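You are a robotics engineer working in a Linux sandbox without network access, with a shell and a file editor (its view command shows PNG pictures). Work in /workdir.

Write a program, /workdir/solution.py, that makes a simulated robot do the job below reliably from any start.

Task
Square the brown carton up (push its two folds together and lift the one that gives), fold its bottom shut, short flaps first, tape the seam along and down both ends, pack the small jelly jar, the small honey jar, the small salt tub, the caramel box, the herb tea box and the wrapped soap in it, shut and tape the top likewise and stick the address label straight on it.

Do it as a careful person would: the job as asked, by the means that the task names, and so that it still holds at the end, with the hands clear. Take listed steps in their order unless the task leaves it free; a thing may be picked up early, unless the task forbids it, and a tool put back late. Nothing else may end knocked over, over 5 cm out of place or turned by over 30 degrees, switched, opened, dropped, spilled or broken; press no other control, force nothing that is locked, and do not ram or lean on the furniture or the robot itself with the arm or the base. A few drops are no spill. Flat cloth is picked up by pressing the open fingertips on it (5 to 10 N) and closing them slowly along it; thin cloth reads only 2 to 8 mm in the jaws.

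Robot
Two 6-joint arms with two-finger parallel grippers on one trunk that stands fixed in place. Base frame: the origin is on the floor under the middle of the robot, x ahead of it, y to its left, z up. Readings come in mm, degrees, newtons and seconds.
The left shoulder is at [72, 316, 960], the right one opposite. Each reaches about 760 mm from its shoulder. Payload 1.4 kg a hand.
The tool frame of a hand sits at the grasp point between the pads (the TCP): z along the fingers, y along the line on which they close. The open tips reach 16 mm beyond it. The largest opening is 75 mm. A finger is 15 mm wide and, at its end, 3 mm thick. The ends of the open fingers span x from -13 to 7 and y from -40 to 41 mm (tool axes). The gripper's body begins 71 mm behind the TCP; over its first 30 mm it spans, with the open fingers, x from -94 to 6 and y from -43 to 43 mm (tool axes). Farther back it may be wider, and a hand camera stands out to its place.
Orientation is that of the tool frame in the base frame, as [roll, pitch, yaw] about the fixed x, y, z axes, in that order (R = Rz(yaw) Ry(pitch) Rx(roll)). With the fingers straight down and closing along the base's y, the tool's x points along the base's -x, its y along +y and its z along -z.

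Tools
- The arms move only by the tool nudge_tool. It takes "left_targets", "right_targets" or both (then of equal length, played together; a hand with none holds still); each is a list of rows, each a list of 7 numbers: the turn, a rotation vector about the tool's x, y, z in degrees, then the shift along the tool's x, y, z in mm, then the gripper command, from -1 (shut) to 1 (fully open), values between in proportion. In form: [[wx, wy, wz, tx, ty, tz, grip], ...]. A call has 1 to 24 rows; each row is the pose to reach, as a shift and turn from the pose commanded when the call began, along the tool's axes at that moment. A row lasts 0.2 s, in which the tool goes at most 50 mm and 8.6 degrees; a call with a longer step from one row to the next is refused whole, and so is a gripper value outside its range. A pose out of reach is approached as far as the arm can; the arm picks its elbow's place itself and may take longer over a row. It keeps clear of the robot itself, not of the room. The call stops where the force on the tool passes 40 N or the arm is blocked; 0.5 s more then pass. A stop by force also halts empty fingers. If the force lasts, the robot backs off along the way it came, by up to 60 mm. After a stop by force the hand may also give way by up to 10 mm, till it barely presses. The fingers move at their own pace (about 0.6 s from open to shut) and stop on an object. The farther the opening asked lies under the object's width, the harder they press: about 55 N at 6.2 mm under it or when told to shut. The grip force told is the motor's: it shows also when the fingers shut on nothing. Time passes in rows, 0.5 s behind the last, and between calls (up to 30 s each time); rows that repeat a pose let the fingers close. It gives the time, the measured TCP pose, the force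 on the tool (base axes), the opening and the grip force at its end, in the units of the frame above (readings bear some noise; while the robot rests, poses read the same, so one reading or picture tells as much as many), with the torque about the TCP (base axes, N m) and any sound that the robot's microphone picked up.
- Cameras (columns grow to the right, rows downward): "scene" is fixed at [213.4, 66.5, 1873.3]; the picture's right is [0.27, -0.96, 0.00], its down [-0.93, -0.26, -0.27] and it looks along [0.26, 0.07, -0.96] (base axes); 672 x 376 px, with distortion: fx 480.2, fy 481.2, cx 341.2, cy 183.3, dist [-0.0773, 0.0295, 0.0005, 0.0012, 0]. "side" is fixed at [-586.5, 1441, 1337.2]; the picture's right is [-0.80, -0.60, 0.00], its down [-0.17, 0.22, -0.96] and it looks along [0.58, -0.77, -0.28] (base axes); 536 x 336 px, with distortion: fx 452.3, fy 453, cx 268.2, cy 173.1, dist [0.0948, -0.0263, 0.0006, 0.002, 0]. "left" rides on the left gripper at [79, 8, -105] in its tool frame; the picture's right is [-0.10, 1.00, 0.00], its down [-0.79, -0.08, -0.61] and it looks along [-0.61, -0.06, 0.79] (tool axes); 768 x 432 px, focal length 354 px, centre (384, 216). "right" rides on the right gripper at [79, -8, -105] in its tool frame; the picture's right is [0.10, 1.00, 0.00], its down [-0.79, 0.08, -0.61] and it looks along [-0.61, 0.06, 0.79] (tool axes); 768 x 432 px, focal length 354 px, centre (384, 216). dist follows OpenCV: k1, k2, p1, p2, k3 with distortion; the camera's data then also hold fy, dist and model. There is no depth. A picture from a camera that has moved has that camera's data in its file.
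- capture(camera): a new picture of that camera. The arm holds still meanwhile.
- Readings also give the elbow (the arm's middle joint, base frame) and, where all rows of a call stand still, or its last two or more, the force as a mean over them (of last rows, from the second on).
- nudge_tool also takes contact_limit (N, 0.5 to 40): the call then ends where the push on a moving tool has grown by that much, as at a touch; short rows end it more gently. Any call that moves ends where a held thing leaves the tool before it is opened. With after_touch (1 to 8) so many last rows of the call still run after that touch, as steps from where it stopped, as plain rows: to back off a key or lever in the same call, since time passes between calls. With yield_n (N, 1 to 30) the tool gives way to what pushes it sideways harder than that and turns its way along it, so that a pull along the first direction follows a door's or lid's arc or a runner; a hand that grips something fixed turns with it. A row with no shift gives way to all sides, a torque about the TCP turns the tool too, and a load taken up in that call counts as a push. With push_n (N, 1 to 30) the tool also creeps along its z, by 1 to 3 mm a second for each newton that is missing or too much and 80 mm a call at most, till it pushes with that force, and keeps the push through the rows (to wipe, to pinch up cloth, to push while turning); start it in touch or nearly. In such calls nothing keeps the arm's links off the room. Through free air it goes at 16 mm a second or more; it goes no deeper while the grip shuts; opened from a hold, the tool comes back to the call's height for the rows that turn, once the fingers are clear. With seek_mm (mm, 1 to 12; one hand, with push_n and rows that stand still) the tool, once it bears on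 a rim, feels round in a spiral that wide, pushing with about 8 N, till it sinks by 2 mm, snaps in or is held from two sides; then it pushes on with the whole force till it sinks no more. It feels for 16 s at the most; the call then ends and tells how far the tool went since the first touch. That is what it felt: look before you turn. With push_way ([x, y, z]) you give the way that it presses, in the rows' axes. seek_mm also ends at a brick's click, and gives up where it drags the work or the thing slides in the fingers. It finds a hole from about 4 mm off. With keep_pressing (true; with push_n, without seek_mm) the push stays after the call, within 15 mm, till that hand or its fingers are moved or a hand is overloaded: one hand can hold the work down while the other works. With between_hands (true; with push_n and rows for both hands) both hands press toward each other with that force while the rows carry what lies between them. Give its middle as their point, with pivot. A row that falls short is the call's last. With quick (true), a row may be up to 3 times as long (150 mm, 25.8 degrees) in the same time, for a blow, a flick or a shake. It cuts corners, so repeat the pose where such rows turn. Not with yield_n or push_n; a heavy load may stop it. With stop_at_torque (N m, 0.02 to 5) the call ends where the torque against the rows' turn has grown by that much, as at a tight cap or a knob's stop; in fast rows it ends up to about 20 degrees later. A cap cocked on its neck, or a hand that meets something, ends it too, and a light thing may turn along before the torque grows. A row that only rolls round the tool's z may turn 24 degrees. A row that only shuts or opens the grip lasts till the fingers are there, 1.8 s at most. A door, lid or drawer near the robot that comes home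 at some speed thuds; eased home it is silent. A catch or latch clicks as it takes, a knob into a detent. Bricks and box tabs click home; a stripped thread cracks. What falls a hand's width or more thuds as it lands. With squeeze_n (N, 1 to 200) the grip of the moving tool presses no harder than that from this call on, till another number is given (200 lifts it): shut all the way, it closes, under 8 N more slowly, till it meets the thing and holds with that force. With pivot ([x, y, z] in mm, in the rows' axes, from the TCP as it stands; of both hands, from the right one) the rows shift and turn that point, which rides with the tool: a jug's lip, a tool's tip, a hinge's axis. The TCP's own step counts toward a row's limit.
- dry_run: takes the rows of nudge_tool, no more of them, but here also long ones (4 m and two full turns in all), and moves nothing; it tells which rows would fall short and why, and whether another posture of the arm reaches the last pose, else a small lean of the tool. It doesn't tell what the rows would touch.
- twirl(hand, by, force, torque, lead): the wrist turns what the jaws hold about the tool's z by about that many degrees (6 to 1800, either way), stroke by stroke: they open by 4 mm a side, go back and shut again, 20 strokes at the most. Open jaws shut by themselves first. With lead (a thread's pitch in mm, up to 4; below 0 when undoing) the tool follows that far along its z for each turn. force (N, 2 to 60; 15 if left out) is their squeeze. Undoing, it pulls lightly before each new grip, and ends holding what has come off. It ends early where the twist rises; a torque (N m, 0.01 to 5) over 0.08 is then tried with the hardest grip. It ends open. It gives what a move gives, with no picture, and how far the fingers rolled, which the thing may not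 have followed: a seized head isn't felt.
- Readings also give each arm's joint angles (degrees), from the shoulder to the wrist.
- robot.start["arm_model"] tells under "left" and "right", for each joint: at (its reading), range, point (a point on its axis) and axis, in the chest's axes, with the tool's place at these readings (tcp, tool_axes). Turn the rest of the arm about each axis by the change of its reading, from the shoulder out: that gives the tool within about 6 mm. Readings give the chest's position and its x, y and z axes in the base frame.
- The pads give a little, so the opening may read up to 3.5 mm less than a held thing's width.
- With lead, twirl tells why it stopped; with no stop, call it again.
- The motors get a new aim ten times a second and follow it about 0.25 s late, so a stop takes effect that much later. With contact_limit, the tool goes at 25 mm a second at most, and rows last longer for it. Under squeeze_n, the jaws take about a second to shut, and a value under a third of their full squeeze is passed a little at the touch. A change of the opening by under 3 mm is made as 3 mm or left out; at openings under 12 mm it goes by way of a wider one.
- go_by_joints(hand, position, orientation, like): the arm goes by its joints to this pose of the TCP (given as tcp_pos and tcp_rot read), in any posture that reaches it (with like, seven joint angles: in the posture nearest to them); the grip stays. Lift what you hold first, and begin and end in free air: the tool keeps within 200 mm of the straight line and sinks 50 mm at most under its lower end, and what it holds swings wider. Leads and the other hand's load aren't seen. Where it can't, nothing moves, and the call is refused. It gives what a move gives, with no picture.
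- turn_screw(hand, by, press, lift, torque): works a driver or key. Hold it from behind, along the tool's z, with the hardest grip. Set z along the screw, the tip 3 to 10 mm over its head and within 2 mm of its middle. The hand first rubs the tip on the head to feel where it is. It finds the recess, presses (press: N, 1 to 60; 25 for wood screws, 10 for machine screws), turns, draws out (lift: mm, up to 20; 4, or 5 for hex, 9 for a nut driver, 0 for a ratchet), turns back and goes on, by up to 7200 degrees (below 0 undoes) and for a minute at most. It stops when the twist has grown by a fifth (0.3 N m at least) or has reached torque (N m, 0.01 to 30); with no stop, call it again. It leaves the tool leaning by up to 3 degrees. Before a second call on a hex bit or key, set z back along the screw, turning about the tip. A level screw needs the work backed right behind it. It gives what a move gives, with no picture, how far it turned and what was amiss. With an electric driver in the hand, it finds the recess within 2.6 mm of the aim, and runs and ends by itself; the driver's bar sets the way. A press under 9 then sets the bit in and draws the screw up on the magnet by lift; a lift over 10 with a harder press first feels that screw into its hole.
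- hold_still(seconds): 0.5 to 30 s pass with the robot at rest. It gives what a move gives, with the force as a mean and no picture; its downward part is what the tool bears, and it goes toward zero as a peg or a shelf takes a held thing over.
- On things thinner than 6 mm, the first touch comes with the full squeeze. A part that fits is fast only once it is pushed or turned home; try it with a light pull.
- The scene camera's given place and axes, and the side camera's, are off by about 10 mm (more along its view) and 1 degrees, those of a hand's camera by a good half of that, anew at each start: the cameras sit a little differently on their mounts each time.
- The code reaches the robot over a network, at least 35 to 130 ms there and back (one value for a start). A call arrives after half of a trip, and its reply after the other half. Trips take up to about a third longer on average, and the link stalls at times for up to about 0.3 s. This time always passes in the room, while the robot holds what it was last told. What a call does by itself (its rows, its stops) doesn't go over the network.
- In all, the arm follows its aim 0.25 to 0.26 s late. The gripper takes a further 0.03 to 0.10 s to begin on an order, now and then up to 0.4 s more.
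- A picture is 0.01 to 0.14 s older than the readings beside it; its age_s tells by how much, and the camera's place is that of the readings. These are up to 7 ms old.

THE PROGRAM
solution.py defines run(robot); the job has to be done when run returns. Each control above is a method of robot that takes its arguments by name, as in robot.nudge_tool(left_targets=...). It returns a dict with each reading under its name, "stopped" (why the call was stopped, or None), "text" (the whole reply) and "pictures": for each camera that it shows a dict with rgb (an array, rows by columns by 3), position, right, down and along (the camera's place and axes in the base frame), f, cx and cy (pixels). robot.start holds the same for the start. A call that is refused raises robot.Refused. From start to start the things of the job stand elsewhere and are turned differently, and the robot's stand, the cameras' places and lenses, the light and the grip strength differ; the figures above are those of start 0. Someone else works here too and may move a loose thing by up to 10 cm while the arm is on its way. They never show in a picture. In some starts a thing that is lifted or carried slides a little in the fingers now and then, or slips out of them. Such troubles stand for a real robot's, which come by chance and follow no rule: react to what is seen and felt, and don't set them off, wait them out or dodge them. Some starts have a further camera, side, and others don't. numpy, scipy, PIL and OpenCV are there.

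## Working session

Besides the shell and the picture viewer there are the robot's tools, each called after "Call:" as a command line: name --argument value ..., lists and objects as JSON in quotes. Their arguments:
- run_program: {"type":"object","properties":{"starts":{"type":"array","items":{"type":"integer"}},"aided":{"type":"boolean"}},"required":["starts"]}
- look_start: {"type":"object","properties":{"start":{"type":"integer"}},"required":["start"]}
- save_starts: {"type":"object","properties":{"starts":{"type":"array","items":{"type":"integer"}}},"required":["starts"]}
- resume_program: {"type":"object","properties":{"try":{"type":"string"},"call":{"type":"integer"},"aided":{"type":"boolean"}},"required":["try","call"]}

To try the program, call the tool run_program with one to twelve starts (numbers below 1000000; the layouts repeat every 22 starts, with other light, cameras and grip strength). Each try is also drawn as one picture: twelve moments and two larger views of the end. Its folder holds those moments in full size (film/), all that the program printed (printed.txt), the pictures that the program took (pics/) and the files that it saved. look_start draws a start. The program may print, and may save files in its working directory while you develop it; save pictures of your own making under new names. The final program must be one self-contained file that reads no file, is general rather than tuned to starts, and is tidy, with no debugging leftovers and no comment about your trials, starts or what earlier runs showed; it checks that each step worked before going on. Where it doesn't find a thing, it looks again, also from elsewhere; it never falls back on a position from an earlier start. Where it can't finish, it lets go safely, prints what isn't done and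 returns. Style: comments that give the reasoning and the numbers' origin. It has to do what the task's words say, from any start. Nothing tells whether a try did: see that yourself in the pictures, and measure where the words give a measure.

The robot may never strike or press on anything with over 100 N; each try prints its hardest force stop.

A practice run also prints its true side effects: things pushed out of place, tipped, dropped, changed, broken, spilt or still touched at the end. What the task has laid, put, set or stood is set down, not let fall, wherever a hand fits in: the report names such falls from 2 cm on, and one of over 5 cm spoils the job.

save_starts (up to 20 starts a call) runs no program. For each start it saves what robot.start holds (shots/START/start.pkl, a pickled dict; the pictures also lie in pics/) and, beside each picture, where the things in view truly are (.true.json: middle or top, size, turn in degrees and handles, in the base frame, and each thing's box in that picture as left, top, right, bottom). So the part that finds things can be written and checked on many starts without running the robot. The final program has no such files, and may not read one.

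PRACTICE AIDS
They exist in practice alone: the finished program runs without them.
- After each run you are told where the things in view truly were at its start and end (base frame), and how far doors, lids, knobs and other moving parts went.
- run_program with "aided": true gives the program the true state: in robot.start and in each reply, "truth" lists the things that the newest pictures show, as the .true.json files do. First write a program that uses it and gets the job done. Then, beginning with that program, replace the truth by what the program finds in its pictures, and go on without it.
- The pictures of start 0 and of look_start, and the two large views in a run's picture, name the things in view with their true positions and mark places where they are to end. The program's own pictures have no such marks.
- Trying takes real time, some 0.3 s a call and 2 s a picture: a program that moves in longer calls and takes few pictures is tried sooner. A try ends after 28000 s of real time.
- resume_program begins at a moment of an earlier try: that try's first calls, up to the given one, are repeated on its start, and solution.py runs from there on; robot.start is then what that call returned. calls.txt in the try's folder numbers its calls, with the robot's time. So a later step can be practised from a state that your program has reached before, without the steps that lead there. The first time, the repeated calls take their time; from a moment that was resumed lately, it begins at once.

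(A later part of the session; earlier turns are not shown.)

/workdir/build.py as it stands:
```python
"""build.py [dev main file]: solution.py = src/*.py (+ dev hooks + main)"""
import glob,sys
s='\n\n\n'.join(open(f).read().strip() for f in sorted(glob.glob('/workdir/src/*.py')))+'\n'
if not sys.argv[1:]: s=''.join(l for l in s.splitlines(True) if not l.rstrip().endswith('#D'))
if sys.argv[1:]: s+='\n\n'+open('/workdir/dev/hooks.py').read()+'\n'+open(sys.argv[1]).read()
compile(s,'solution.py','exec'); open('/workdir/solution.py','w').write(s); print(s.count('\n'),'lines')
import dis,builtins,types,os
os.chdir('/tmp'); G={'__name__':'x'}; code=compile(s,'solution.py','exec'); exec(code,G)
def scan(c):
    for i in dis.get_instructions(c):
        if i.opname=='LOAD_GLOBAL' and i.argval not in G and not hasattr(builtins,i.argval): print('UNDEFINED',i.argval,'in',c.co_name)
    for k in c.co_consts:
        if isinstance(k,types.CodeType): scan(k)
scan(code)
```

```bash
cd /workdir && python3 build.py && python3 -m py_compile solution.py && wc -l solution.py && grep -nE "LOG|#D|truth|print\(" solution.py | head -30; diff -r src src_124 | head -200; cat dev/tapes.py
```

```text
2986 lines
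2986 solution.py
1366:    With so little outline a fit may settle beside the truth, so it is begun from several poses.
2982:            print(f'Stopped: {trouble}. Not done: ' + ', '.join(name for name, _ in STEPS[i:]) + '.')
diff -r src/c_see.py src_124/c_see.py
272,273c272,273
< def grid(*axes):
<     return np.stack(np.meshgrid(*axes, indexing='ij'), -1).reshape(-1, len(axes)).astype(float)
---
> def grid(xs, ys, zs):
>     return np.stack(np.meshgrid(xs, ys, zs, indexing='ij'), -1).reshape(-1, 3).astype(float)
diff -r src/i_tape.py src_124/i_tape.py
311,316c311,313
< def peek(bot, arm, offsets, leans):
<     """A picture of the end wall on this arm's side, which is seen whole and from the front only by a hand held out for it.
< 
<     The hand takes the best of these offsets from the carton's top, in the carton's axes, and of these leans.
<     """
<     carton = bot.carton
---
> def peek(bot):
>     """A picture of the far wall, which faces away from all cameras but one that the right hand holds out."""
>     R, carton = bot.right, bot.carton
318c315,316
<     ps, Rs, outward = carton.top + offsets @ V(a, n, Z), V(*[tool(*lean) for lean in leans]), a * arm.side
---
>     Rs = V(*[tool(ahead, aside, spin) for ahead in (10, 25, 40) for aside in (0, 20, 40) for spin in (60, 80, 100)])
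>     ps = carton.top + grid((130, 170, 210), (-190, -150, -110), (40, 90)) @ V(a, n, Z)
320c318
<     sight = unit(carton.top + outward * LONG / 2 - Z * 30 - ps - Rs @ V(79, -8 * arm.side, -105))
---
>     sight = unit(carton.top + a * LONG / 2 - Z * 30 - ps - Rs @ V(79, -8, -105))
323,327c321,323
<     merit = bot.rate(arm, ps[:, None], Rs[:, None], 75, bot.obstacles(), 25, False) - 60 * sight @ outward - np.maximum(aim - 10, 0)
<     LOG('   peek', arm.name, ps[merit.argmax()].round(), merit.max().round(), aim[merit.argmax()].round())  #D
<     with suppress(Failed):  # a picture from nearly there is as good
<         bot.go(arm, ps[merit.argmax()], Rs[merit.argmax()], 1)
<     return bot.look(arm)
---
>     best = (bot.rate(R, ps[:, None], Rs[:, None], 75, bot.obstacles(), 25, False) - 60 * sight @ a - np.maximum(aim - 10, 0)).argmax()
>     bot.go(R, ps[best], Rs[best], 1)
>     return bot.look(R)
331c327
<     """The number of places on the seam and down the end walls at which no picture shows tape.
---
>     """The number of places on the seam and on the end walls that show no tape.
333,334c329
<     Tape is at least 0.1 warmer than the card beside it, in any light. Half of that will do, in any view that has a pixel
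<     for every 5 mm of the face: in a coarser one, tape on the next face blurs over a gap.
---
>     Tape is at least 0.1 warmer than the card beside it, in any light. Half of that will do, in any one view.
336,338c331
<     carton = bot.carton
<     views = [peek(bot, bot.left, grid((-270, -230), (130, 160), (120, 160)), grid((25, 35, 45), [0], [0], (-85, -70, -55))),
<              peek(bot, bot.right, grid((130, 170, 210), (-190, -150, -110), (40, 90)), grid((10, 25, 40), (0, 20, 40), (60, 80, 100)))]
---
>     carton, views = bot.carton, [peek(bot)]
343,344c336,337
<     places = [(X * along, Z) for along in np.linspace(-102, 102, 13)]
<     places += [(X * end * (LONG / 2 + CARD) - Z * down, X * end) for end in (1, -1) for down in (12, 27, 42)]
---
>     places = [(X * along, Z) for along in range(-90, 91, 20)]
>     places += [(X * end * (LONG / 2 + CARD) - Z * 32, X * end) for end in (1, -1)]
347c340
<         points, contrast = carton.top + (place + grid([0], np.arange(-60, 61, 4), [0])) @ turn.T, 0
---
>         points, contrasts = carton.top + (place + grid([0], np.arange(-60, 61, 4), [0])) @ turn.T, []
349,353c342,346
<             (values, seen), sight = view.sample(view.map(warmth), points), view.eye - points[15]
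<             if (seen[:19].all() or seen[12:].all()) and view.K[0, 0] * (sight @ turn @ normal) / (sight @ sight) > 0.2:
<                 contrast = max(contrast, (np.median(values[12:19]) - np.percentile(values[seen], 20)) / FULL)
<         count += contrast < 0.05
<         log.append(int(100 * contrast))  #D
---
>             values, seen = view.sample(view.map(warmth), points)
>             if (seen[:19].all() or seen[12:].all()) and unit(view.eye - points[15]) @ turn @ normal > 0.15:
>                 contrasts.append((np.median(values[12:19]) - np.percentile(values[seen], 20)) / FULL)
>         count += max(contrasts, default=1) < 0.05
>         log.append(int(100 * max(contrasts, default=-1)))  #D
361c354
<     for _ in range(5):
---
>     for _ in range(3):
"""tapes.py RUN: crops of the program's own pictures after each taping -> v/tapes_RUN_k.png"""
import glob,os,sys,json,cv2,numpy as np
sys.path.insert(0,'/workdir'); from mont import mont
run=sys.argv[1]
def crop(f,size=(300,215)):
    im=cv2.imread(f); c=json.load(open(f[:-3]+'json'))
    b,g,r=[im[...,i].astype(float) for i in range(3)]
    m=((r-b)/(r+g+b+30)>0.16)&(r>60)&(g>0.45*r)&(g<0.9*r)
    A=np.c_[c['right'],c['down'],c['along']]; P=np.array([[x,y,z] for x in(380,620) for y in(-220,90) for z in(730,900)],float)
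    Q=(P-c['position'])@A; ok=Q[:,2]>40; px=Q[ok,:2]/Q[ok,2:]*c['f']+[c['cx'],c['cy']]
    z=np.zeros(m.shape,np.uint8); cv2.fillConvexPoly(z,cv2.convexHull(np.clip(px,-5000,5000).astype(np.int32)),1)
    m=cv2.morphologyEx((m&(z>0)).astype(np.uint8),cv2.MORPH_OPEN,np.ones((7,7)))
    n,l,st,_=cv2.connectedComponentsWithStats(cv2.dilate(m,np.ones((5,5))))
    if n<2: return cv2.resize(im,size)
    x,y,w,h,_=st[1+st[1:,4].argmax()]; s=max(w/size[0],h/size[1])*1.15; cx,cy=x+w/2,y+h/2
    return cv2.warpAffine(im,np.array([[1/s,0,size[0]/2-cx/s],[0,1/s,size[1]/2-cy/s]]),size,flags=cv2.INTER_CUBIC)
rows=[]
for d in sorted(glob.glob(f'/workdir/runs/{run}_start*')):
    ps={int(os.path.basename(f).split('_')[0]):f for f in glob.glob(d+'/pics/*.png')}
    cam=lambda n: ps[n].split('_')[-1][0] if n in ps else '-'
    hits=[(n,o) for n in sorted(ps) for o in (0,1) if ''.join(cam(n+i) for i in range(-1,8+o))=='-r-'+'-'*o+'slrslr' and n>300]
    print(d,hits)
    for k,(n,o) in enumerate(hits):
        rows.append(([crop(ps[n+i]) for i in(0,5+o,6+o,7+o)],[f'{d[-3:]} #{k} {t}' for t in('peek','scene','left','right')]))
per=6
for k in range(0,len(rows),per):
    mont([i for r in rows[k:k+per] for i in r[0]],f'/workdir/v/tapes_{run}_{k//per}.png',4,1,[i for r in rows[k:k+per] for i in r[1]])
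```

```bash
cd /workdir && cp solution.py final_126.py && rm -rf src_126 && cp -r src src_126 && python3 - <<'E'
import glob,os
for d in sorted(glob.glob('/workdir/runs/125_start*'))[:3]:
    ps={int(os.path.basename(f).split('_')[0]):f for f in glob.glob(d+'/pics/*.png')}
    cam=lambda n: ps[n].split('_')[-1][0] if n in ps else '-'
    print(d,''.join(cam(n) for n in range(max(ps)+1))[-420:])
E
sed -n 1,140p solution.py
```

```text
/workdir/runs/125_start129 l-r---slrslr--------slr--slr--------------------slr--srl--srl-----------slr-l----slr-------------s-l----slr-------------s-l----slr-------------s--r----srl-------------s-r----srl-------------s-r----srl-------------s---slr----------sr-sr--------------slr-----------s--slr-------s---s--s-sr----------s-------sl---------s---slr-sr----sl-------------------s-----------------------------------s----------------s------------slr
/workdir/runs/125_start137 ---s-l----slr-------------s-l----slr-------------s--r-----srl-------------s-r----srl-------------s-r----srl-------------s---slr--------------sr----sr-sr--------------slr-----------s--slr-------s---s--s-sr----------s-------sl---------s---slr----------slr--sr----sl-----------------s-----------------------------------s----------------s-----------slr-l-r--slrslr-sl----slrssr------sl---------------slrslrslrsr-sr--------sr
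/workdir/runs/125_start148 --l------slr-------------s-l----slr-------------s-l----slr-------------s--r----srl-------------s-r----srl-------------s-r----srl-------------s---slr----------sr-sr--------------slr-----------s--slr-------s---s--s-sr----------s-------sl---------s---slr-sr----sl------------------s-----------------------------------s----------------s------------slr-l-r---slrslr-sl----slrssr------sl---------------slrslrslrsr-sr--------sr
import re
from contextlib import suppress

import cv2
import numpy as np
from scipy.spatial import ConvexHull
from scipy.spatial.transform import Rotation

# =====================================================================================
# Geometry. Lengths are in mm, angles in degrees, forces in N, all in the base frame.
# =====================================================================================
X, Y, Z = np.eye(3)
LEVEL = np.array([1.0, 1.0, 0.0])
TABLE = 720.0  # height of the packing table


class Failed(Exception):
    """A step could not be done or did not take."""


def V(*a):
    return np.array(a, float)


def norm(v):
    return np.linalg.norm(v, axis=-1)


def unit(v):
    return np.asarray(v, float) / norm(v)[..., None]


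def cosd(a):
    return np.cos(np.radians(a))


def sind(a):
    return np.sin(np.radians(a))


def wrap(a, period=360):
    return (a + period / 2) % period - period / 2


def heading(v):
    return np.degrees(np.arctan2(v[..., 1], v[..., 0]))


def toward(az):
    return np.stack([cosd(az), sind(az), 0 * np.asarray(az, float)], -1)


def rv(x):
    return Rotation.from_rotvec(np.radians(x)).as_matrix()


def rot(axis, deg):
    return rv(unit(axis) * deg)


def rotvec(R):
    return np.degrees(Rotation.from_matrix(R).as_rotvec())


def frame(z, y):
    """Tool axes with the fingers along z, closing as nearly along y as can be."""
    z = unit(z)
    y = unit(y - z * (y @ z))
    return np.c_[np.cross(y, z), y, z]


def climb(starts, steps, merit):
    """The best x, with its merit, that these steps lead to from any start, one or two at a time. merit rates rows of x."""
    moves = np.r_[np.zeros((1, len(steps))), np.diag(steps), -np.diag(steps)]
    moves, tops = np.unique((moves[:, None] + moves).reshape(-1, len(steps)), axis=0), []
    for x in starts:
        best = -np.inf
        while (merits := merit(x + moves)).max() > best + 0.01:
            x, best = x + moves[merits.argmax()], merits.max()
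        tops.append((x, best))
    return max(tops, key=lambda top: top[1])


def tool(fwd=0, side=0, spin=0, yaw=0):
    """Fingers down, spun about themselves, then tips leant left, then ahead, then all yawed."""
    return rot(Z, yaw) @ rot(Y, -fwd) @ rot(X, side) @ rot(Z, spin) @ frame(-Z, Y)


def leaning(tilt, az, camera):
    """Fingers `tilt` off the vertical with their tips toward heading az, the camera toward the other heading."""
    z = toward(az) * sind(tilt) - Z * cosd(tilt)
    return frame(z, np.cross(z, toward(camera) + Z * (toward(camera) @ z) / cosd(tilt)))


def block(middle, half, axes=np.eye(3)):
    return np.asarray(middle, float), np.asarray(half, float), axes


def block_distance(points, box):
    d = abs((points - box[0]) @ box[2]) - box[1]
    return norm(np.maximum(d, 0)) + np.minimum(d.max(-1), 0)


def distance(points, blocks):
    return np.min([block_distance(points, box) for box in blocks], 0)


def corners(box):
    signs = np.array([(i, j, k) for i in (-1, 1) for j in (-1, 1) for k in (-1, 1)])
    return box[0] + (signs * box[1]) @ box[2].T


# =====================================================================================
# The arms. Link lengths and joint ranges are those of robot.start["arm_model"].
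# `side` is -1 for the left arm and +1 for the right one, which is its mirror image.
# =====================================================================================
SHOULDER, UPPER, FORE, WRIST, FORE_BEND = 20.0, 264.0, 252.2, 74.0, 13.77
TCP = V(44, 0, 166.3)  # from the wrist's centre, in tool axes
Q_LO, Q_HI = V(-148, -88, 2, -88, 2, -118), V(173, 118, 175, 88, 178, 118)
TIP = V(-3, 0, 16)  # the end of the shut fingers


def base(side):
    return V(60, -300 * side, 960)


def forward(side, q):
    """TCP, tool axes and the skeleton for joint angles q[..., 6]."""
    u = toward(side * q[..., 0])
    n = np.cross(Z, u)

    def ray(elevation):
        return cosd(elevation)[..., None] * u + sind(elevation)[..., None] * Z

    e = 90 - q[..., 1]
    S = base(side) + SHOULDER * u
    E = S + UPPER * ray(e)
    P = E + FORE * ray(e - q[..., 2] + FORE_BEND)
    d = ray(e - q[..., 2] - q[..., 3])
    W = P + WRIST * d
```

Call:
run_program --starts '[154,155,156,157,158,159,160,161,162,164,165,166]'

```text
start 154: the program ran to its end; ended at 1077 s after 829 calls; force stops 0; side effects: none; picture: runs/126_start154/film.png
truly, at the start (base frame, mm): brown carton middle [485.0, 175.0, 722.0], turned -90.0 degrees; small jelly jar middle [340.0, 425.0, 751.0], turned -107.0 degrees; brown carton inside top [440.0, 175.0, 798.0], turned -90.0 degrees; small honey jar middle [504.0, 555.0, 751.0], turned -140.0 degrees; small salt tub middle [410.0, 564.0, 750.0], turned 30.0 degrees; caramel box middle [331.0, -255.0, 750.0], turned 83.0 degrees; herb tea box middle [400.0, -237.0, 752.0], turned -87.0 degrees; wrapped soap middle [400.0, -404.0, 737.0], turned -46.0 degrees; address label middle [555.0, 435.0, 795.0], turned -90.0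 degrees; brown carton back bottom flap middle [396.0, 25.0, 731.0], turned to 0.0 degrees (shut 90.0, open 0.0); brown carton left bottom flap middle [400.0, 210.0, 728.0], turned to 0.0 degrees (shut 90.0, open 0.0); brown carton front bottom flap middle [396.0, 175.0, 722.0], turned to 0.0 degrees (shut 90.0, open 0.0); brown carton back wall middle [485.0, 25.0, 731.0], turned to 178.0 degrees (shut 90.0, open 0.0); brown carton left wall middle [485.0, 210.0, 728.0], turned to 2.0 degrees (shut 90.0, open 0.0); brown carton back top flap middle [574.0, 25.0, 731.0], turned to 0.0 degrees (shut 90.0, open 0.0); label feeder middle [581.0, 435.0, 757.0], turned -90.0 degrees
truly, at the end (base frame, mm): brown carton middle [428.0, -84.0, 772.0], turned 149.0 degrees; small jelly jar middle [552.0, -24.0, 758.0], turned 86.0 degrees; brown carton inside top [468.0, -18.0, 728.0], turned 149.0 degrees; small honey jar middle [440.0, 55.0, 758.0], turned -44.0 degrees; small salt tub middle [498.0, 21.0, 753.0], turned -57.0 degrees; caramel box middle [391.0, -16.0, 757.0], turned 151.0 degrees; herb tea box middle [501.0, -87.0, 759.0], turned -31.0 degrees; wrapped soap middle [455.0, -39.0, 740.0], turned -31.0 degrees; address label middle [484.0, 11.0, 825.0], turned -120.0 degrees; brown carton front top flap middle [448.0, -51.0, 823.0], turned to 90.3 degrees (shut 90.0, open 0.0); brown carton right wall middle [372.0, 41.0, 772.0], turned to 88.7 degrees (shut 90.0, open 0.0); brown carton right top flap middle [405.0, 22.0, 819.0], turned to 90.0 degrees (shut 90.0, open 0.0); label feeder middle [581.0, 435.0, 757.0], turned -90.0 degrees; brown carton left top flap middle [530.0, -57.0, 819.0], turned to 90.0 degrees (shut 90.0, open 0.0); brown carton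 back top flap middle [486.0, 16.0, 823.0], turned to 90.3 degrees (shut 90.0, open 0.0); brown carton front bottom flap middle [448.0, -51.0, 722.0], turned to 90.0 degrees (shut 90.0, open 0.0)
truly, parts that move: brown carton back bottom flap turns from 90 (shut) to 0 (open) degrees: 0 at the start, -1.5 to 90.3 on the way, 90 at the end; brown carton left bottom flap turns from 90 (shut) to 0 (open) degrees: 0 at the start, -3.3 to 131 on the way, 89.7 at the end; brown carton front bottom flap turns from 90 (shut) to 0 (open) degrees: 0 at the start, -1.4 to 90.3 on the way, 90 at the end; brown carton back wall turns from 90 (shut) to 0 (open) degrees: 178 at the start, 45 to 178 on the way, 91.3 at the end; brown carton left wall turns from 90 (shut) to 0 (open) degrees: 2 at the start, 2 to 135 on the way, 88.7 at the end; brown carton back top flap turns from 90 (shut) to 0 (open) degrees: 0 at the start, -2.3 to 90.3 on the way, 90.3 at the end; brown carton left top flap turns from 90 (shut) to 0 (open) degrees: 0 at the start, 0 to 103.4 on the way, 90 at the end; brown carton right bottom flap turns from 90 (shut) to 0 (open) degrees: -0 at the start, -0 to 116 on the way, 89.8 at the end

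start 155: the program ran to its end; ended at 1160 s after 890 calls; force stops 0; side effects: none; picture: runs/126_start155/film.png
truly, at the start (base frame, mm): brown carton middle [539.0, -40.0, 722.0], turned -100.0 degrees; small jelly jar middle [438.0, 242.0, 751.0], turned -137.0 degrees; brown carton inside top [495.0, -32.0, 798.0], turned -100.0 degrees; small honey jar middle [545.0, 364.0, 751.0], turned -42.0 degrees; small salt tub middle [525.0, 496.0, 750.0], turned 70.0 degrees; caramel box middle [377.0, -52.0, 750.0], turned -107.0 degrees; herb tea box middle [419.0, -373.0, 752.0], turned -89.0 degrees; wrapped soap middle [419.0, -461.0, 737.0], turned -116.0 degrees; address label middle [659.0, 353.0, 795.0], turned -99.0 degrees; brown carton back bottom flap middle [427.0, -173.0, 731.0], turned to 0.0 degrees (shut 90.0, open 0.0); brown carton front bottom flap middle [452.0, -25.0, 722.0], turned to 0.0 degrees (shut 90.0, open 0.0); brown carton right bottom flap middle [425.0, -208.0, 724.0], turned to -0.0 degrees (shut 90.0, open 0.0); brown carton left bottom flap middle [461.0, 9.0, 728.0], turned to 0.0 degrees (shut 90.0, open 0.0); brown carton back wall middle [514.0, -188.0, 731.0], turned to 178.0 degrees (shut 90.0, open 0.0); brown carton left wall middle [545.0, -5.0, 728.0], turned to 2.0 degrees (shut 90.0, open 0.0); brown carton back top flap middle [602.0, -203.0, 731.0], turned to 0.0 degrees (shut 90.0, open 0.0)
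truly, at the end (base frame, mm): brown carton middle [461.0, -115.0, 772.0], turned 147.0 degrees; small jelly jar middle [594.0, -61.0, 758.0], turned 84.0 degrees; brown carton inside top [503.0, -51.0, 728.0], turned 147.0 degrees; small honey jar middle [470.0, 23.0, 758.0], turned -139.0 degrees; small salt tub middle [530.0, -13.0, 753.0], turned 39.0 degrees; caramel box middle [427.0, -50.0, 757.0], turned -124.0 degrees; herb tea box middle [532.0, -122.0, 759.0], turned -34.0 degrees; wrapped soap middle [485.0, -72.0, 740.0], turned 146.0 degrees; address label middle [526.0, -23.0, 825.0], turned -123.0 degrees; brown carton front top flap middle [482.0, -83.0, 823.0], turned to 90.3 degrees (shut 90.0, open 0.0); brown carton right top flap middle [441.0, -9.0, 819.0], turned to 90.0 degrees (shut 90.0, open 0.0); brown carton right wall middle [409.0, 12.0, 772.0], turned to 88.6 degrees (shut 90.0, open 0.0); brown carton left top flap middle [563.0, -91.0, 819.0], turned to 90.0 degrees (shut 90.0, open 0.0); brown carton front bottom flap middle [482.0, -83.0, 722.0], turned to 90.0 degrees (shut 90.0, open 0.0)
truly, parts that move: brown carton back bottom flap turns from 90 (shut) to 0 (open) degrees: 0 at the start, -1.8 to 90.3 on the way, 90 at the end; brown carton front bottom flap turns from 90 (shut) to 0 (open) degrees: 0 at the start, -1.4 to 90.3 on the way, 90 at the end; brown carton right bottom flap turns from 90 (shut) to 0 (open) degrees: -0 at the start, -0 to 117 on the way, 89.7 at the end; brown carton left bottom flap turns from 90 (shut) to 0 (open) degrees: 0 at the start, -4.5 to 118.8 on the way, 89.7 at the end; brown carton back wall turns from 90 (shut) to 0 (open) degrees: 178 at the start, 45 to 178 on the way, 91.4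 at the end; brown carton left wall turns from 90 (shut) to 0 (open) degrees: 2 at the start, 2 to 135 on the way, 88.6 at the end; brown carton back top flap turns from 90 (shut) to 0 (open) degrees: 0 at the start, -3.1 to 90.3 on the way, 90.3 at the end; brown carton right wall turns from 90 (shut) to 0 (open) degrees: 2 at the start, 2 to 135 on the way, 88.6 at the end

start 156: the program ran to its end; ended at 1065 s after 812 calls; force stops 0; side effects: none; picture: runs/126_start156/film.png
truly, at the start (base frame, mm): brown carton middle [505.0, 40.0, 722.0], turned -76.0 degrees; small jelly jar middle [498.0, 254.0, 751.0], turned -110.0 degrees; brown carton inside top [462.0, 29.0, 798.0], turned -76.0 degrees; small honey jar middle [543.0, 456.0, 751.0], turned -111.0 degrees; small salt tub middle [417.0, 254.0, 750.0], turned -90.0 degrees; caramel box middle [398.0, -213.0, 750.0], turned 176.0 degrees; herb tea box middle [437.0, -357.0, 752.0], turned 25.0 degrees; wrapped soap middle [412.0, -453.0, 737.0], turned -157.0 degrees; address label middle [698.0, 325.0, 795.0], turned -122.0 degrees; brown carton back bottom flap middle [456.0, -127.0, 731.0], turned to 0.0 degrees (shut 90.0, open 0.0); brown carton front bottom flap middle [419.0, 18.0, 722.0], turned to 0.0 degrees (shut 90.0, open 0.0); brown carton left bottom flap middle [414.0, 53.0, 728.0], turned to 0.0 degrees (shut 90.0, open 0.0); brown carton back wall middle [542.0, -105.0, 731.0], turned to 178.0 degrees (shut 90.0, open 0.0); brown carton left wall middle [496.0, 74.0, 728.0], turned to 2.0 degrees (shut 90.0, open 0.0); brown carton left top flap middle [578.0, 96.0, 728.0], turned to 0.0 degrees (shut 90.0, open 0.0); brown carton back top flap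 middle [628.0, -83.0, 731.0], turned to 0.0 degrees (shut 90.0, open 0.0)
truly, at the end (base frame, mm): brown carton middle [453.0, -119.0, 772.0], turned 147.0 degrees; small jelly jar middle [583.0, -60.0, 758.0], turned -122.0 degrees; brown carton inside top [495.0, -54.0, 728.0], turned 147.0 degrees; small honey jar middle [468.0, 10.0, 758.0], turned 8.0 degrees; small salt tub middle [529.0, -17.0, 753.0], turned -175.0 degrees; caramel box middle [417.0, -59.0, 757.0], turned -36.0 degrees; herb tea box middle [531.0, -119.0, 759.0], turned 50.0 degrees; wrapped soap middle [480.0, -73.0, 740.0], turned 146.0 degrees; address label middle [519.0, -20.0, 825.0], turned -122.0 degrees; brown carton front top flap middle [474.0, -87.0, 823.0], turned to 90.3 degrees (shut 90.0, open 0.0); brown carton right top flap middle [432.0, -13.0, 819.0], turned to 90.0 degrees (shut 90.0, open 0.0); brown carton right wall middle [399.0, 7.0, 772.0], turned to 88.7 degrees (shut 90.0, open 0.0); brown carton left top flap middle [555.0, -94.0, 819.0], turned to 90.0 degrees (shut 90.0, open 0.0); brown carton front bottom flap middle [474.0, -87.0, 722.0], turned to 90.0 degrees (shut 90.0, open 0.0); brown carton back top flap middle [513.0, -20.0, 823.0], turned to 90.3 degrees (shut 90.0, open 0.0)
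truly, parts that move: brown carton back bottom flap turns from 90 (shut) to 0 (open) degrees: 0 at the start, -0.6 to 90.3 on the way, 90 at the end; brown carton front bottom flap turns from 90 (shut) to 0 (open) degrees: 0 at the start, -1.2 to 90.3 on the way, 90 at the end; brown carton left bottom flap turns from 90 (shut) to 0 (open) degrees: 0 at the start, -2.3 to 114 on the way, 89.7 at the end; brown carton back wall turns from 90 (shut) to 0 (open) degrees: 178 at the start, 45 to 178 on the way, 91.3 at the end; brown carton left wall turns from 90 (shut) to 0 (open) degrees: 2 at the start, 2 to 135 on the way, 88.7 at the end; brown carton left top flap turns from 90 (shut) to 0 (open) degrees: 0 at the start, 0 to 104.7 on the way, 90 at the end; brown carton back top flap turns from 90 (shut) to 0 (open) degrees: 0 at the start, -3.8 to 90.3 on the way, 90.3 at the end; brown carton right bottom flap turns from 90 (shut) to 0 (open) degrees: -0 at the start, -0.1 to 117.1 on the way, 89.7 at the end

start 157: the program ran to its end; ended at 974 s after 760 calls; force stops 0; side effects: none; picture: runs/126_start157/film.png
truly, at the start (base frame, mm): brown carton middle [364.0, 57.0, 722.0], turned -78.0 degrees; small jelly jar middle [370.0, 397.0, 751.0], turned -86.0 degrees; brown carton inside top [320.0, 47.0, 798.0], turned -78.0 degrees; small honey jar middle [318.0, 269.0, 751.0], turned -157.0 degrees; small salt tub middle [610.0, 220.0, 750.0], turned 178.0 degrees; caramel box middle [320.0, -263.0, 750.0], turned -111.0 degrees; herb tea box middle [301.0, -369.0, 752.0], turned -13.0 degrees; wrapped soap middle [303.0, -492.0, 737.0], turned 139.0 degrees; address label middle [504.0, 385.0, 795.0], turned -78.0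 degrees; brown carton back bottom flap middle [309.0, -109.0, 731.0], turned to 0.0 degrees (shut 90.0, open 0.0); brown carton back wall middle [396.0, -90.0, 731.0], turned to 178.0 degrees (shut 90.0, open 0.0); brown carton front bottom flap middle [277.0, 38.0, 722.0], turned to 0.0 degrees (shut 90.0, open 0.0); brown carton back top flap middle [483.0, -71.0, 731.0], turned to 0.0 degrees (shut 90.0, open 0.0); brown carton left bottom flap middle [273.0, 73.0, 728.0], turned to 0.0 degrees (shut 90.0, open 0.0); brown carton left wall middle [356.0, 91.0, 728.0], turned to 2.0 degrees (shut 90.0, open 0.0); brown carton front top flap middle [451.0, 76.0, 722.0], turned to 0.0 degrees (shut 90.0, open 0.0)
truly, at the end (base frame, mm): brown carton middle [459.0, -115.0, 772.0], turned 146.0 degrees; small jelly jar middle [585.0, -60.0, 758.0], turned 53.0 degrees; brown carton inside top [502.0, -51.0, 728.0], turned 146.0 degrees; small honey jar middle [470.0, 22.0, 758.0], turned 105.0 degrees; small salt tub middle [531.0, -14.0, 753.0], turned 86.0 degrees; caramel box middle [427.0, -48.0, 757.0], turned -123.0 degrees; herb tea box middle [537.0, -121.0, 759.0], turned -35.0 degrees; wrapped soap middle [487.0, -74.0, 740.0], turned 146.0 degrees; address label middle [519.0, -22.0, 825.0], turned -124.0 degrees; label feeder middle [529.0, 391.0, 757.0], turned -78.0 degrees; brown carton front top flap middle [481.0, -83.0, 823.0], turned to 90.3 degrees (shut 90.0, open 0.0); red tape gun middle [532.0, -339.0, 749.0], turned 52.0 degrees; brown carton right top flap middle [440.0, -9.0, 819.0], turned to 90.0 degrees (shut 90.0, open 0.0); brown carton right wall middle [408.0, 12.0, 772.0], turned to 88.7 degrees (shut 90.0, open 0.0); brown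 carton left top flap middle [562.0, -92.0, 819.0], turned to 90.0 degrees (shut 90.0, open 0.0); brown carton front bottom flap middle [481.0, -83.0, 722.0], turned to 90.0 degrees (shut 90.0, open 0.0)
truly, parts that move: brown carton back bottom flap turns from 90 (shut) to 0 (open) degrees: 0 at the start, -1.4 to 90.3 on the way, 90 at the end; brown carton back wall turns from 90 (shut) to 0 (open) degrees: 178 at the start, 45 to 178 on the way, 91.3 at the end; brown carton front bottom flap turns from 90 (shut) to 0 (open) degrees: 0 at the start, -0.5 to 90.3 on the way, 90 at the end; brown carton back top flap turns from 90 (shut) to 0 (open) degrees: 0 at the start, -3 to 90.3 on the way, 90.3 at the end; brown carton left bottom flap turns from 90 (shut) to 0 (open) degrees: 0 at the start, -3.4 to 102.5 on the way, 89.7 at the end; brown carton left wall turns from 90 (shut) to 0 (open) degrees: 2 at the start, 2 to 135 on the way, 88.7 at the end; brown carton front top flap turns from 90 (shut) to 0 (open) degrees: 0 at the start, -1.9 to 90.3 on the way, 90.3 at the end; brown carton left top flap turns from 90 (shut) to 0 (open) degrees: 0 at the start, 0 to 103.8 on the way, 90 at the end

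start 158: the program ran to its end; ended at 1082 s after 787 calls; force stops 0; side effects: none; picture: runs/126_start158/film.png
truly, at the start (base frame, mm): brown carton middle [474.0, 34.0, 722.0], turned -113.0 degrees; small jelly jar middle [358.0, 284.0, 751.0], turned -172.0 degrees; brown carton inside top [433.0, 52.0, 798.0], turned -113.0 degrees; small honey jar middle [567.0, 372.0, 751.0], turned -87.0 degrees; small salt tub middle [332.0, 403.0, 750.0], turned 77.0 degrees; caramel box middle [315.0, -237.0, 750.0], turned -46.0 degrees; herb tea box middle [315.0, -417.0, 752.0], turned 110.0 degrees; wrapped soap middle [310.0, -554.0, 737.0], turned -158.0 degrees; address label middle [563.0, 261.0, 795.0], turned -111.0 degrees; brown carton left bottom flap middle [409.0, 100.0, 728.0], turned to 0.0 degrees (shut 90.0, open 0.0); brown carton front bottom flap middle [392.0, 69.0, 722.0], turned to 0.0 degrees (shut 90.0, open 0.0); brown carton back bottom flap middle [333.0, -69.0, 731.0], turned to 0.0 degrees (shut 90.0, open 0.0); label feeder middle [588.0, 252.0, 757.0], turned -111.0 degrees; brown carton left wall middle [487.0, 66.0, 728.0], turned to 2.0 degrees (shut 90.0, open 0.0); brown carton back wall middle [415.0, -104.0, 731.0], turned to 178.0 degrees (shut 90.0, open 0.0); brown carton left top flap middle [566.0, 33.0, 728.0], turned to 0.0 degrees (shut 90.0, open 0.0)
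truly, at the end (base frame, mm): brown carton middle [464.0, -128.0, 772.0], turned 150.0 degrees; small jelly jar middle [592.0, -60.0, 758.0], turned 55.0 degrees; brown carton inside top [503.0, -62.0, 728.0], turned 150.0 degrees; small honey jar middle [475.0, 10.0, 758.0], turned 124.0 degrees; small salt tub middle [535.0, -23.0, 753.0], turned -13.0 degrees; caramel box middle [423.0, -60.0, 757.0], turned -25.0 degrees; herb tea box middle [539.0, -131.0, 759.0], turned 148.0 degrees; wrapped soap middle [485.0, -82.0, 740.0], turned 149.0 degrees; address label middle [522.0, -29.0, 825.0], turned -119.0 degrees; brown carton front top flap middle [483.0, -95.0, 823.0], turned to 90.3 degrees (shut 90.0, open 0.0); red tape gun middle [542.0, -413.0, 749.0], turned 46.0 degrees; brown carton right top flap middle [439.0, -23.0, 819.0], turned to 90.0 degrees (shut 90.0, open 0.0); label feeder middle [588.0, 252.0, 757.0], turned -111.0 degrees; brown carton right wall middle [405.0, -4.0, 772.0], turned to 88.8 degrees (shut 90.0, open 0.0); brown carton left top flap middle [565.0, -99.0, 819.0], turned to 90.0 degrees (shut 90.0, open 0.0); brown carton back top flap middle [520.0, -27.0, 823.0], turned to 90.2 degrees (shut 90.0, open 0.0)
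truly, parts that move: brown carton left bottom flap turns from 90 (shut) to 0 (open) degrees: 0 at the start, -2.9 to 98 on the way, 89.7 at the end; brown carton front bottom flap turns from 90 (shut) to 0 (open) degrees: 0 at the start, 0 to 90.3 on the way, 90 at the end; brown carton back bottom flap turns from 90 (shut) to 0 (open) degrees: 0 at the start, -1.4 to 90.3 on the way, 90 at the end; brown carton left wall turns from 90 (shut) to 0 (open) degrees: 2 at the start, 2 to 135 on the way, 88.8 at the end; brown carton back wall turns from 90 (shut) to 0 (open) degrees: 178 at the start, 45 to 178 on the way, 91.2 at the end; brown carton left top flap turns from 90 (shut) to 0 (open) degrees: 0 at the start, 0 to 103.4 on the way, 90 at the end; brown carton right top flap turns from 90 (shut) to 0 (open) degrees: -0 at the start, -0 to 99.1 on the way, 90 at the end; brown carton back top flap turns from 90 (shut) to 0 (open) degrees: 0 at the start, -2.6 to 90.3 on the way, 90.2 at the end

start 159: the program ran to its end; ended at 1144 s after 829 calls; force stops 0; side effects: none; picture: runs/126_start159/film.png
truly, at the start (base frame, mm): brown carton middle [375.0, 41.0, 722.0], turned -71.0 degrees; small jelly jar middle [425.0, 487.0, 751.0], turned -49.0 degrees; brown carton inside top [333.0, 26.0, 798.0], turned -71.0 degrees; small honey jar middle [332.0, 524.0, 751.0], turned 158.0 degrees; small salt tub middle [342.0, 341.0, 750.0], turned 165.0 degrees; caramel box middle [320.0, -279.0, 750.0], turned 98.0 degrees; herb tea box middle [358.0, -371.0, 752.0], turned -66.0 degrees; wrapped soap middle [341.0, -502.0, 737.0], turned -157.0 degrees; address label middle [467.0, 282.0, 795.0], turned -115.0 degrees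; label feeder middle [491.0, 270.0, 757.0], turned -115.0 degrees; brown carton left top flap middle [444.0, 102.0, 728.0], turned to 0.0 degrees (shut 90.0, open 0.0); brown carton left wall middle [364.0, 74.0, 728.0], turned to 2.0 degrees (shut 90.0, open 0.0); brown carton back bottom flap middle [340.0, -130.0, 731.0], turned to 0.0 degrees (shut 90.0, open 0.0); brown carton front top flap middle [459.0, 70.0, 722.0], turned to 0.0 degrees (shut 90.0, open 0.0); brown carton front bottom flap middle [291.0, 12.0, 722.0], turned to 0.0 degrees (shut 90.0, open 0.0); brown carton left bottom flap middle [283.0, 46.0, 728.0], turned to 0.0 degrees (shut 90.0, open 0.0)
truly, at the end (base frame, mm): brown carton middle [444.0, -206.0, 772.0], turned 145.0 degrees; small jelly jar middle [575.0, -154.0, 758.0], turned 171.0 degrees; brown carton inside top [488.0, -143.0, 728.0], turned 145.0 degrees; small honey jar middle [458.0, -67.0, 758.0], turned 66.0 degrees; small salt tub middle [513.0, -108.0, 753.0], turned 49.0 degrees; caramel box middle [411.0, -130.0, 757.0], turned 145.0 degrees; herb tea box middle [517.0, -204.0, 759.0], turned -40.0 degrees; wrapped soap middle [466.0, -165.0, 740.0], turned 143.0 degrees; address label middle [505.0, -112.0, 825.0], turned -125.0 degrees; brown carton front top flap middle [466.0, -174.0, 823.0], turned to 90.3 degrees (shut 90.0, open 0.0); brown carton right top flap middle [428.0, -99.0, 819.0], turned to 90.0 degrees (shut 90.0, open 0.0); label feeder middle [491.0, 271.0, 757.0], turned -115.0 degrees; brown carton right wall middle [396.0, -77.0, 772.0], turned to 88.7 degrees (shut 90.0, open 0.0); brown carton left top flap middle [547.0, -185.0, 819.0], turned to 90.0 degrees (shut 90.0, open 0.0);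 brown carton front bottom flap middle [466.0, -174.0, 722.0], turned to 90.0 degrees (shut 90.0, open 0.0); brown carton back top flap middle [508.0, -110.0, 823.0], turned to 90.3 degrees (shut 90.0, open 0.0)
truly, parts that move: brown carton left top flap turns from 90 (shut) to 0 (open) degrees: 0 at the start, 0 to 105 on the way, 90 at the end; brown carton left wall turns from 90 (shut) to 0 (open) degrees: 2 at the start, 2 to 135 on the way, 88.7 at the end; brown carton back bottom flap turns from 90 (shut) to 0 (open) degrees: 0 at the start, -0.6 to 90.3 on the way, 90 at the end; brown carton front top flap turns from 90 (shut) to 0 (open) degrees: 0 at the start, -1.8 to 90.3 on the way, 90.3 at the end; brown carton front bottom flap turns from 90 (shut) to 0 (open) degrees: 0 at the start, -0.9 to 90.3 on the way, 90 at the end; brown carton left bottom flap turns from 90 (shut) to 0 (open) degrees: 0 at the start, -4.5 to 115.3 on the way, 89.7 at the end; brown carton back wall turns from 90 (shut) to 0 (open) degrees: 178 at the start, 45 to 178 on the way, 91.3 at the end; brown carton right bottom flap turns from 90 (shut) to 0 (open) degrees: -0 at the start, -0 to 122.3 on the way, 89.7 at the end

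start 160: the program ran to its end; ended at 682 s after 511 calls; force stops 0; side effects: none; picture: runs/126_start160/film.png
truly, at the start (base frame, mm): small jelly jar middle [363.0, 373.0, 751.0], turned -87.0 degrees; brown carton inside top [377.0, 181.0, 798.0], turned -93.0 degrees; small honey jar middle [444.0, 340.0, 751.0], turned -15.0 degrees; small salt tub middle [410.0, 467.0, 750.0], turned 110.0 degrees; caramel box middle [422.0, -165.0, 750.0], turned 171.0 degrees; herb tea box middle [364.0, -297.0, 752.0], turned -58.0 degrees; wrapped soap middle [390.0, -438.0, 737.0], turned 161.0 degrees; address label middle [622.0, 353.0, 795.0], turned -63.0 degrees; brown carton back bottom flap middle [325.0, 33.0, 731.0], turned to 0.0 degrees (shut 90.0, open 0.0); brown carton back wall middle [414.0, 29.0, 731.0], turned to 178.0 degrees (shut 90.0, open 0.0); brown carton left bottom flap middle [338.0, 218.0, 728.0], turned to 0.0 degrees (shut 90.0, open 0.0); brown carton front bottom flap middle [332.0, 183.0, 722.0], turned to 0.0 degrees (shut 90.0, open 0.0); brown carton back top flap middle [502.0, 24.0, 731.0], turned to 0.0 degrees (shut 90.0, open 0.0); brown carton left wall middle [423.0, 214.0, 728.0], turned to 2.0 degrees (shut 90.0, open 0.0); brown carton left top flap middle [508.0, 209.0, 728.0], turned to 0.0 degrees (shut 90.0, open 0.0); brown carton front top flap middle [510.0, 174.0, 722.0], turned to 0.0 degrees (shut 90.0, open 0.0)
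truly, at the end (base frame, mm): brown carton middle [411.0, -56.0, 772.0], turned 147.0 degrees; small jelly jar middle [534.0, 1.0, 758.0], turned 148.0 degrees; brown carton inside top [452.0, 8.0, 728.0], turned 147.0 degrees; small honey jar middle [414.0, 83.0, 758.0], turned -29.0 degrees; small salt tub middle [473.0, 46.0, 754.0], turned -1.0 degrees; caramel box middle [412.0, -567.0, 750.0], turned 171.0 degrees; herb tea box middle [464.0, -520.0, 752.0], turned -52.0 degrees; wrapped soap middle [390.0, -438.0, 737.0], turned 161.0 degrees; address label middle [622.0, 353.0, 795.0], turned -63.0 degrees; brown carton right top flap middle [357.0, 70.0, 857.0], turned to 1.3 degrees (shut 90.0, open 0.0); brown carton front top flap middle [410.0, -57.0, 861.0], turned to -1.2 degrees (shut 90.0, open 0.0); brown carton right wall middle [356.0, 71.0, 772.0], turned to 87.4 degrees (shut 90.0, open 0.0); brown carton back top flap middle [488.0, 76.0, 861.0], turned to 0.8 degrees (shut 90.0, open 0.0); brown carton right bottom flap middle [389.0, 51.0, 726.0], turned to 89.9 degrees (shut 90.0, open 0.0); brown carton back wall middle [489.0, 76.0, 772.0], turned to 92.6 degrees (shut 90.0, open 0.0); brown carton left top flap middle [543.0, -51.0, 857.0], turned to 0.5 degrees (shut 90.0, open 0.0)
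truly, parts that move: brown carton back bottom flap turns from 90 (shut) to 0 (open) degrees: 0 at the start, -1.3 to 90.3 on the way, 90.2 at the end; brown carton back wall turns from 90 (shut) to 0 (open) degrees: 178 at the start, 45 to 178 on the way, 92.6 at the end; brown carton left bottom flap turns from 90 (shut) to 0 (open) degrees: 0 at the start, -3 to 121.7 on the way, 89.9 at the end; brown carton front bottom flap turns from 90 (shut) to 0 (open) degrees: 0 at the start, -1.4 to 90.3 on the way, 90.2 at the end; brown carton back top flap turns from 90 (shut) to 0 (open) degrees: 0 at the start, 0 to 0.9 on the way, 0.8 at the end; brown carton left wall turns from 90 (shut) to 0 (open) degrees: 2 at the start, 2 to 135 on the way, 87.4 at the end; brown carton left top flap turns from 90 (shut) to 0 (open) degrees: 0 at the start, 0 to 0.6 on the way, 0.5 at the end; brown carton front top flap turns from 90 (shut) to 0 (open) degrees: 0 at the start, -2.9 to 3.4 on the way, -1.2 at the end
Stopped: the caramel box could not be picked up. Not done: packing it, folding its top shut, taping the top, sticking the label on, putting the tape gun back.

start 161: the program ran to its end; ended at 1281 s after 933 calls; force stops 0; side effects: none; picture: runs/126_start161/film.png
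truly, at the start (base frame, mm): brown carton middle [544.0, 194.0, 722.0], turned -102.0 degrees; small jelly jar middle [590.0, 434.0, 751.0], turned 161.0 degrees; brown carton inside top [500.0, 203.0, 798.0], turned -102.0 degrees; small honey jar middle [643.0, 581.0, 751.0], turned 26.0 degrees; small salt tub middle [486.0, 562.0, 750.0], turned 170.0 degrees; caramel box middle [494.0, -109.0, 750.0], turned 178.0 degrees; herb tea box middle [486.0, -194.0, 752.0], turned -64.0 degrees; wrapped soap middle [491.0, -340.0, 737.0], turned 48.0 degrees; address label middle [747.0, 434.0, 795.0], turned -96.0 degrees
truly, at the end (base frame, mm): brown carton middle [457.0, -118.0, 772.0], turned 147.0 degrees; small jelly jar middle [579.0, -62.0, 758.0], turned 130.0 degrees; brown carton inside top [499.0, -53.0, 728.0], turned 147.0 degrees; small honey jar middle [469.0, 8.0, 758.0], turned 126.0 degrees; small salt tub middle [528.0, -22.0, 753.0], turned -114.0 degrees; caramel box middle [419.0, -46.0, 757.0], turned -120.0 degrees; herb tea box middle [537.0, -123.0, 759.0], turned -39.0 degrees; wrapped soap middle [481.0, -74.0, 740.0], turned -33.0 degrees; address label middle [516.0, -22.0, 825.0], turned -123.0 degrees; brown carton front top flap middle [478.0, -86.0, 823.0], turned to 90.3 degrees (shut 90.0, open 0.0); brown carton right top flap middle [436.0, -11.0, 819.0], turned to 90.0 degrees (shut 90.0, open 0.0); brown carton right wall middle [404.0, 9.0, 772.0], turned to 88.6 degrees (shut 90.0, open 0.0); brown carton left top flap middle [559.0, -93.0, 819.0], turned to 90.0 degrees (shut 90.0, open 0.0); brown carton front bottom flap middle [478.0, -86.0, 722.0], turned to 90.0 degrees (shut 90.0, open 0.0); brown carton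 back top flap middle [517.0, -19.0, 823.0], turned to 90.3 degrees (shut 90.0, open 0.0)
truly, parts that move: brown carton left bottom flap turns from 90 (shut) to 0 (open) degrees: 0 at the start, -4.1 to 101.8 on the way, 89.7 at the end; brown carton front bottom flap turns from 90 (shut) to 0 (open) degrees: 0 at the start, -1.5 to 90.3 on the way, 90 at the end; brown carton back bottom flap turns from 90 (shut) to 0 (open) degrees: 0 at the start, -1.7 to 90.3 on the way, 90 at the end; brown carton left wall turns from 90 (shut) to 0 (open) degrees: 2 at the start, 2 to 135 on the way, 88.6 at the end; brown carton right bottom flap turns from 90 (shut) to 0 (open) degrees: -0 at the start, -0 to 117.7 on the way, 89.7 at the end; brown carton right wall turns from 90 (shut) to 0 (open) degrees: 2 at the start, 2 to 135 on the way, 88.6 at the end; brown carton left top flap turns from 90 (shut) to 0 (open) degrees: 0 at the start, 0 to 103.7 on the way, 90 at the end; brown carton back wall turns from 90 (shut) to 0 (open) degrees: 178 at the start, 45 to 178 on the way, 91.4 at the end

start 162: the program ran to its end; ended at 1025 s after 791 calls; force stops 0; side effects: none; picture: runs/126_start162/film.png
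truly, at the start (base frame, mm): brown carton middle [430.0, 125.0, 722.0], turned -61.0 degrees; small jelly jar middle [352.0, 292.0, 751.0], turned 175.0 degrees; brown carton inside top [390.0, 104.0, 798.0], turned -61.0 degrees; small honey jar middle [559.0, 305.0, 751.0], turned 135.0 degrees; small salt tub middle [415.0, 390.0, 750.0], turned -33.0 degrees; caramel box middle [382.0, -146.0, 750.0], turned 130.0 degrees; herb tea box middle [357.0, -278.0, 752.0], turned 31.0 degrees; wrapped soap middle [398.0, -442.0, 737.0], turned 177.0 degrees; address label middle [578.0, 424.0, 795.0], turned -72.0 degrees; brown carton back bottom flap middle [423.0, -49.0, 731.0], turned to 0.0 degrees (shut 90.0, open 0.0); brown carton left wall middle [413.0, 156.0, 728.0], turned to 2.0 degrees (shut 90.0, open 0.0); brown carton left bottom flap middle [338.0, 115.0, 728.0], turned to 0.0 degrees (shut 90.0, open 0.0); brown carton front bottom flap middle [352.0, 83.0, 722.0], turned to 0.0 degrees (shut 90.0, open 0.0); brown carton left top flap middle [487.0, 197.0, 728.0], turned to 0.0 degrees (shut 90.0, open 0.0); brown carton front top flap middle [507.0, 168.0, 722.0], turned to 0.0 degrees (shut 90.0, open 0.0); brown carton back wall middle [501.0, -6.0, 731.0], turned to 178.0 degrees (shut 90.0, open 0.0)
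truly, at the end (base frame, mm): brown carton middle [464.0, -112.0, 772.0], turned 148.0 degrees; small jelly jar middle [587.0, -53.0, 758.0], turned 60.0 degrees; brown carton inside top [505.0, -47.0, 728.0], turned 148.0 degrees; small honey jar middle [471.0, 18.0, 758.0], turned 116.0 degrees; small salt tub middle [530.0, -9.0, 753.0], turned -120.0 degrees; caramel box middle [419.0, -47.0, 757.0], turned 146.0 degrees; address label middle [521.0, -16.0, 825.0], turned -123.0 degrees; brown carton front top flap middle [484.0, -80.0, 823.0], turned to 90.3 degrees (shut 90.0, open 0.0); brown carton right top flap middle [441.0, -6.0, 819.0], turned to 90.0 degrees (shut 90.0, open 0.0); brown carton right wall middle [409.0, 14.0, 772.0], turned to 88.7 degrees (shut 90.0, open 0.0); red tape gun middle [587.0, -302.0, 749.0], turned 55.0 degrees; brown carton front bottom flap middle [484.0, -80.0, 722.0], turned to 90.0 degrees (shut 90.0, open 0.0); brown carton left top flap middle [565.0, -86.0, 819.0], turned to 90.0 degrees (shut 90.0, open 0.0); label feeder middle [603.0, 432.0, 757.0], turned -72.0 degrees
truly, parts that move: brown carton back bottom flap turns from 90 (shut) to 0 (open) degrees: 0 at the start, -0.8 to 90.3 on the way, 90 at the end; brown carton left wall turns from 90 (shut) to 0 (open) degrees: 2 at the start, 2 to 135 on the way, 88.7 at the end; brown carton left bottom flap turns from 90 (shut) to 0 (open) degrees: 0 at the start, -4.1 to 103.6 on the way, 89.7 at the end; brown carton front bottom flap turns from 90 (shut) to 0 (open) degrees: 0 at the start, 0 to 90.3 on the way, 90 at the end; brown carton left top flap turns from 90 (shut) to 0 (open) degrees: 0 at the start, 0 to 104.6 on the way, 90 at the end; brown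 carton front top flap turns from 90 (shut) to 0 (open) degrees: 0 at the start, -1.7 to 90.4 on the way, 90.3 at the end; brown carton back wall turns from 90 (shut) to 0 (open) degrees: 178 at the start, 45 to 178 on the way, 91.3 at the end; brown carton right bottom flap turns from 90 (shut) to 0 (open) degrees: -0 at the start, -0 to 116.5 on the way, 89.7 at the end

start 164: the program ran to its end; ended at 1073 s after 812 calls; force stops 0; side effects: none; picture: runs/126_start164/film.png
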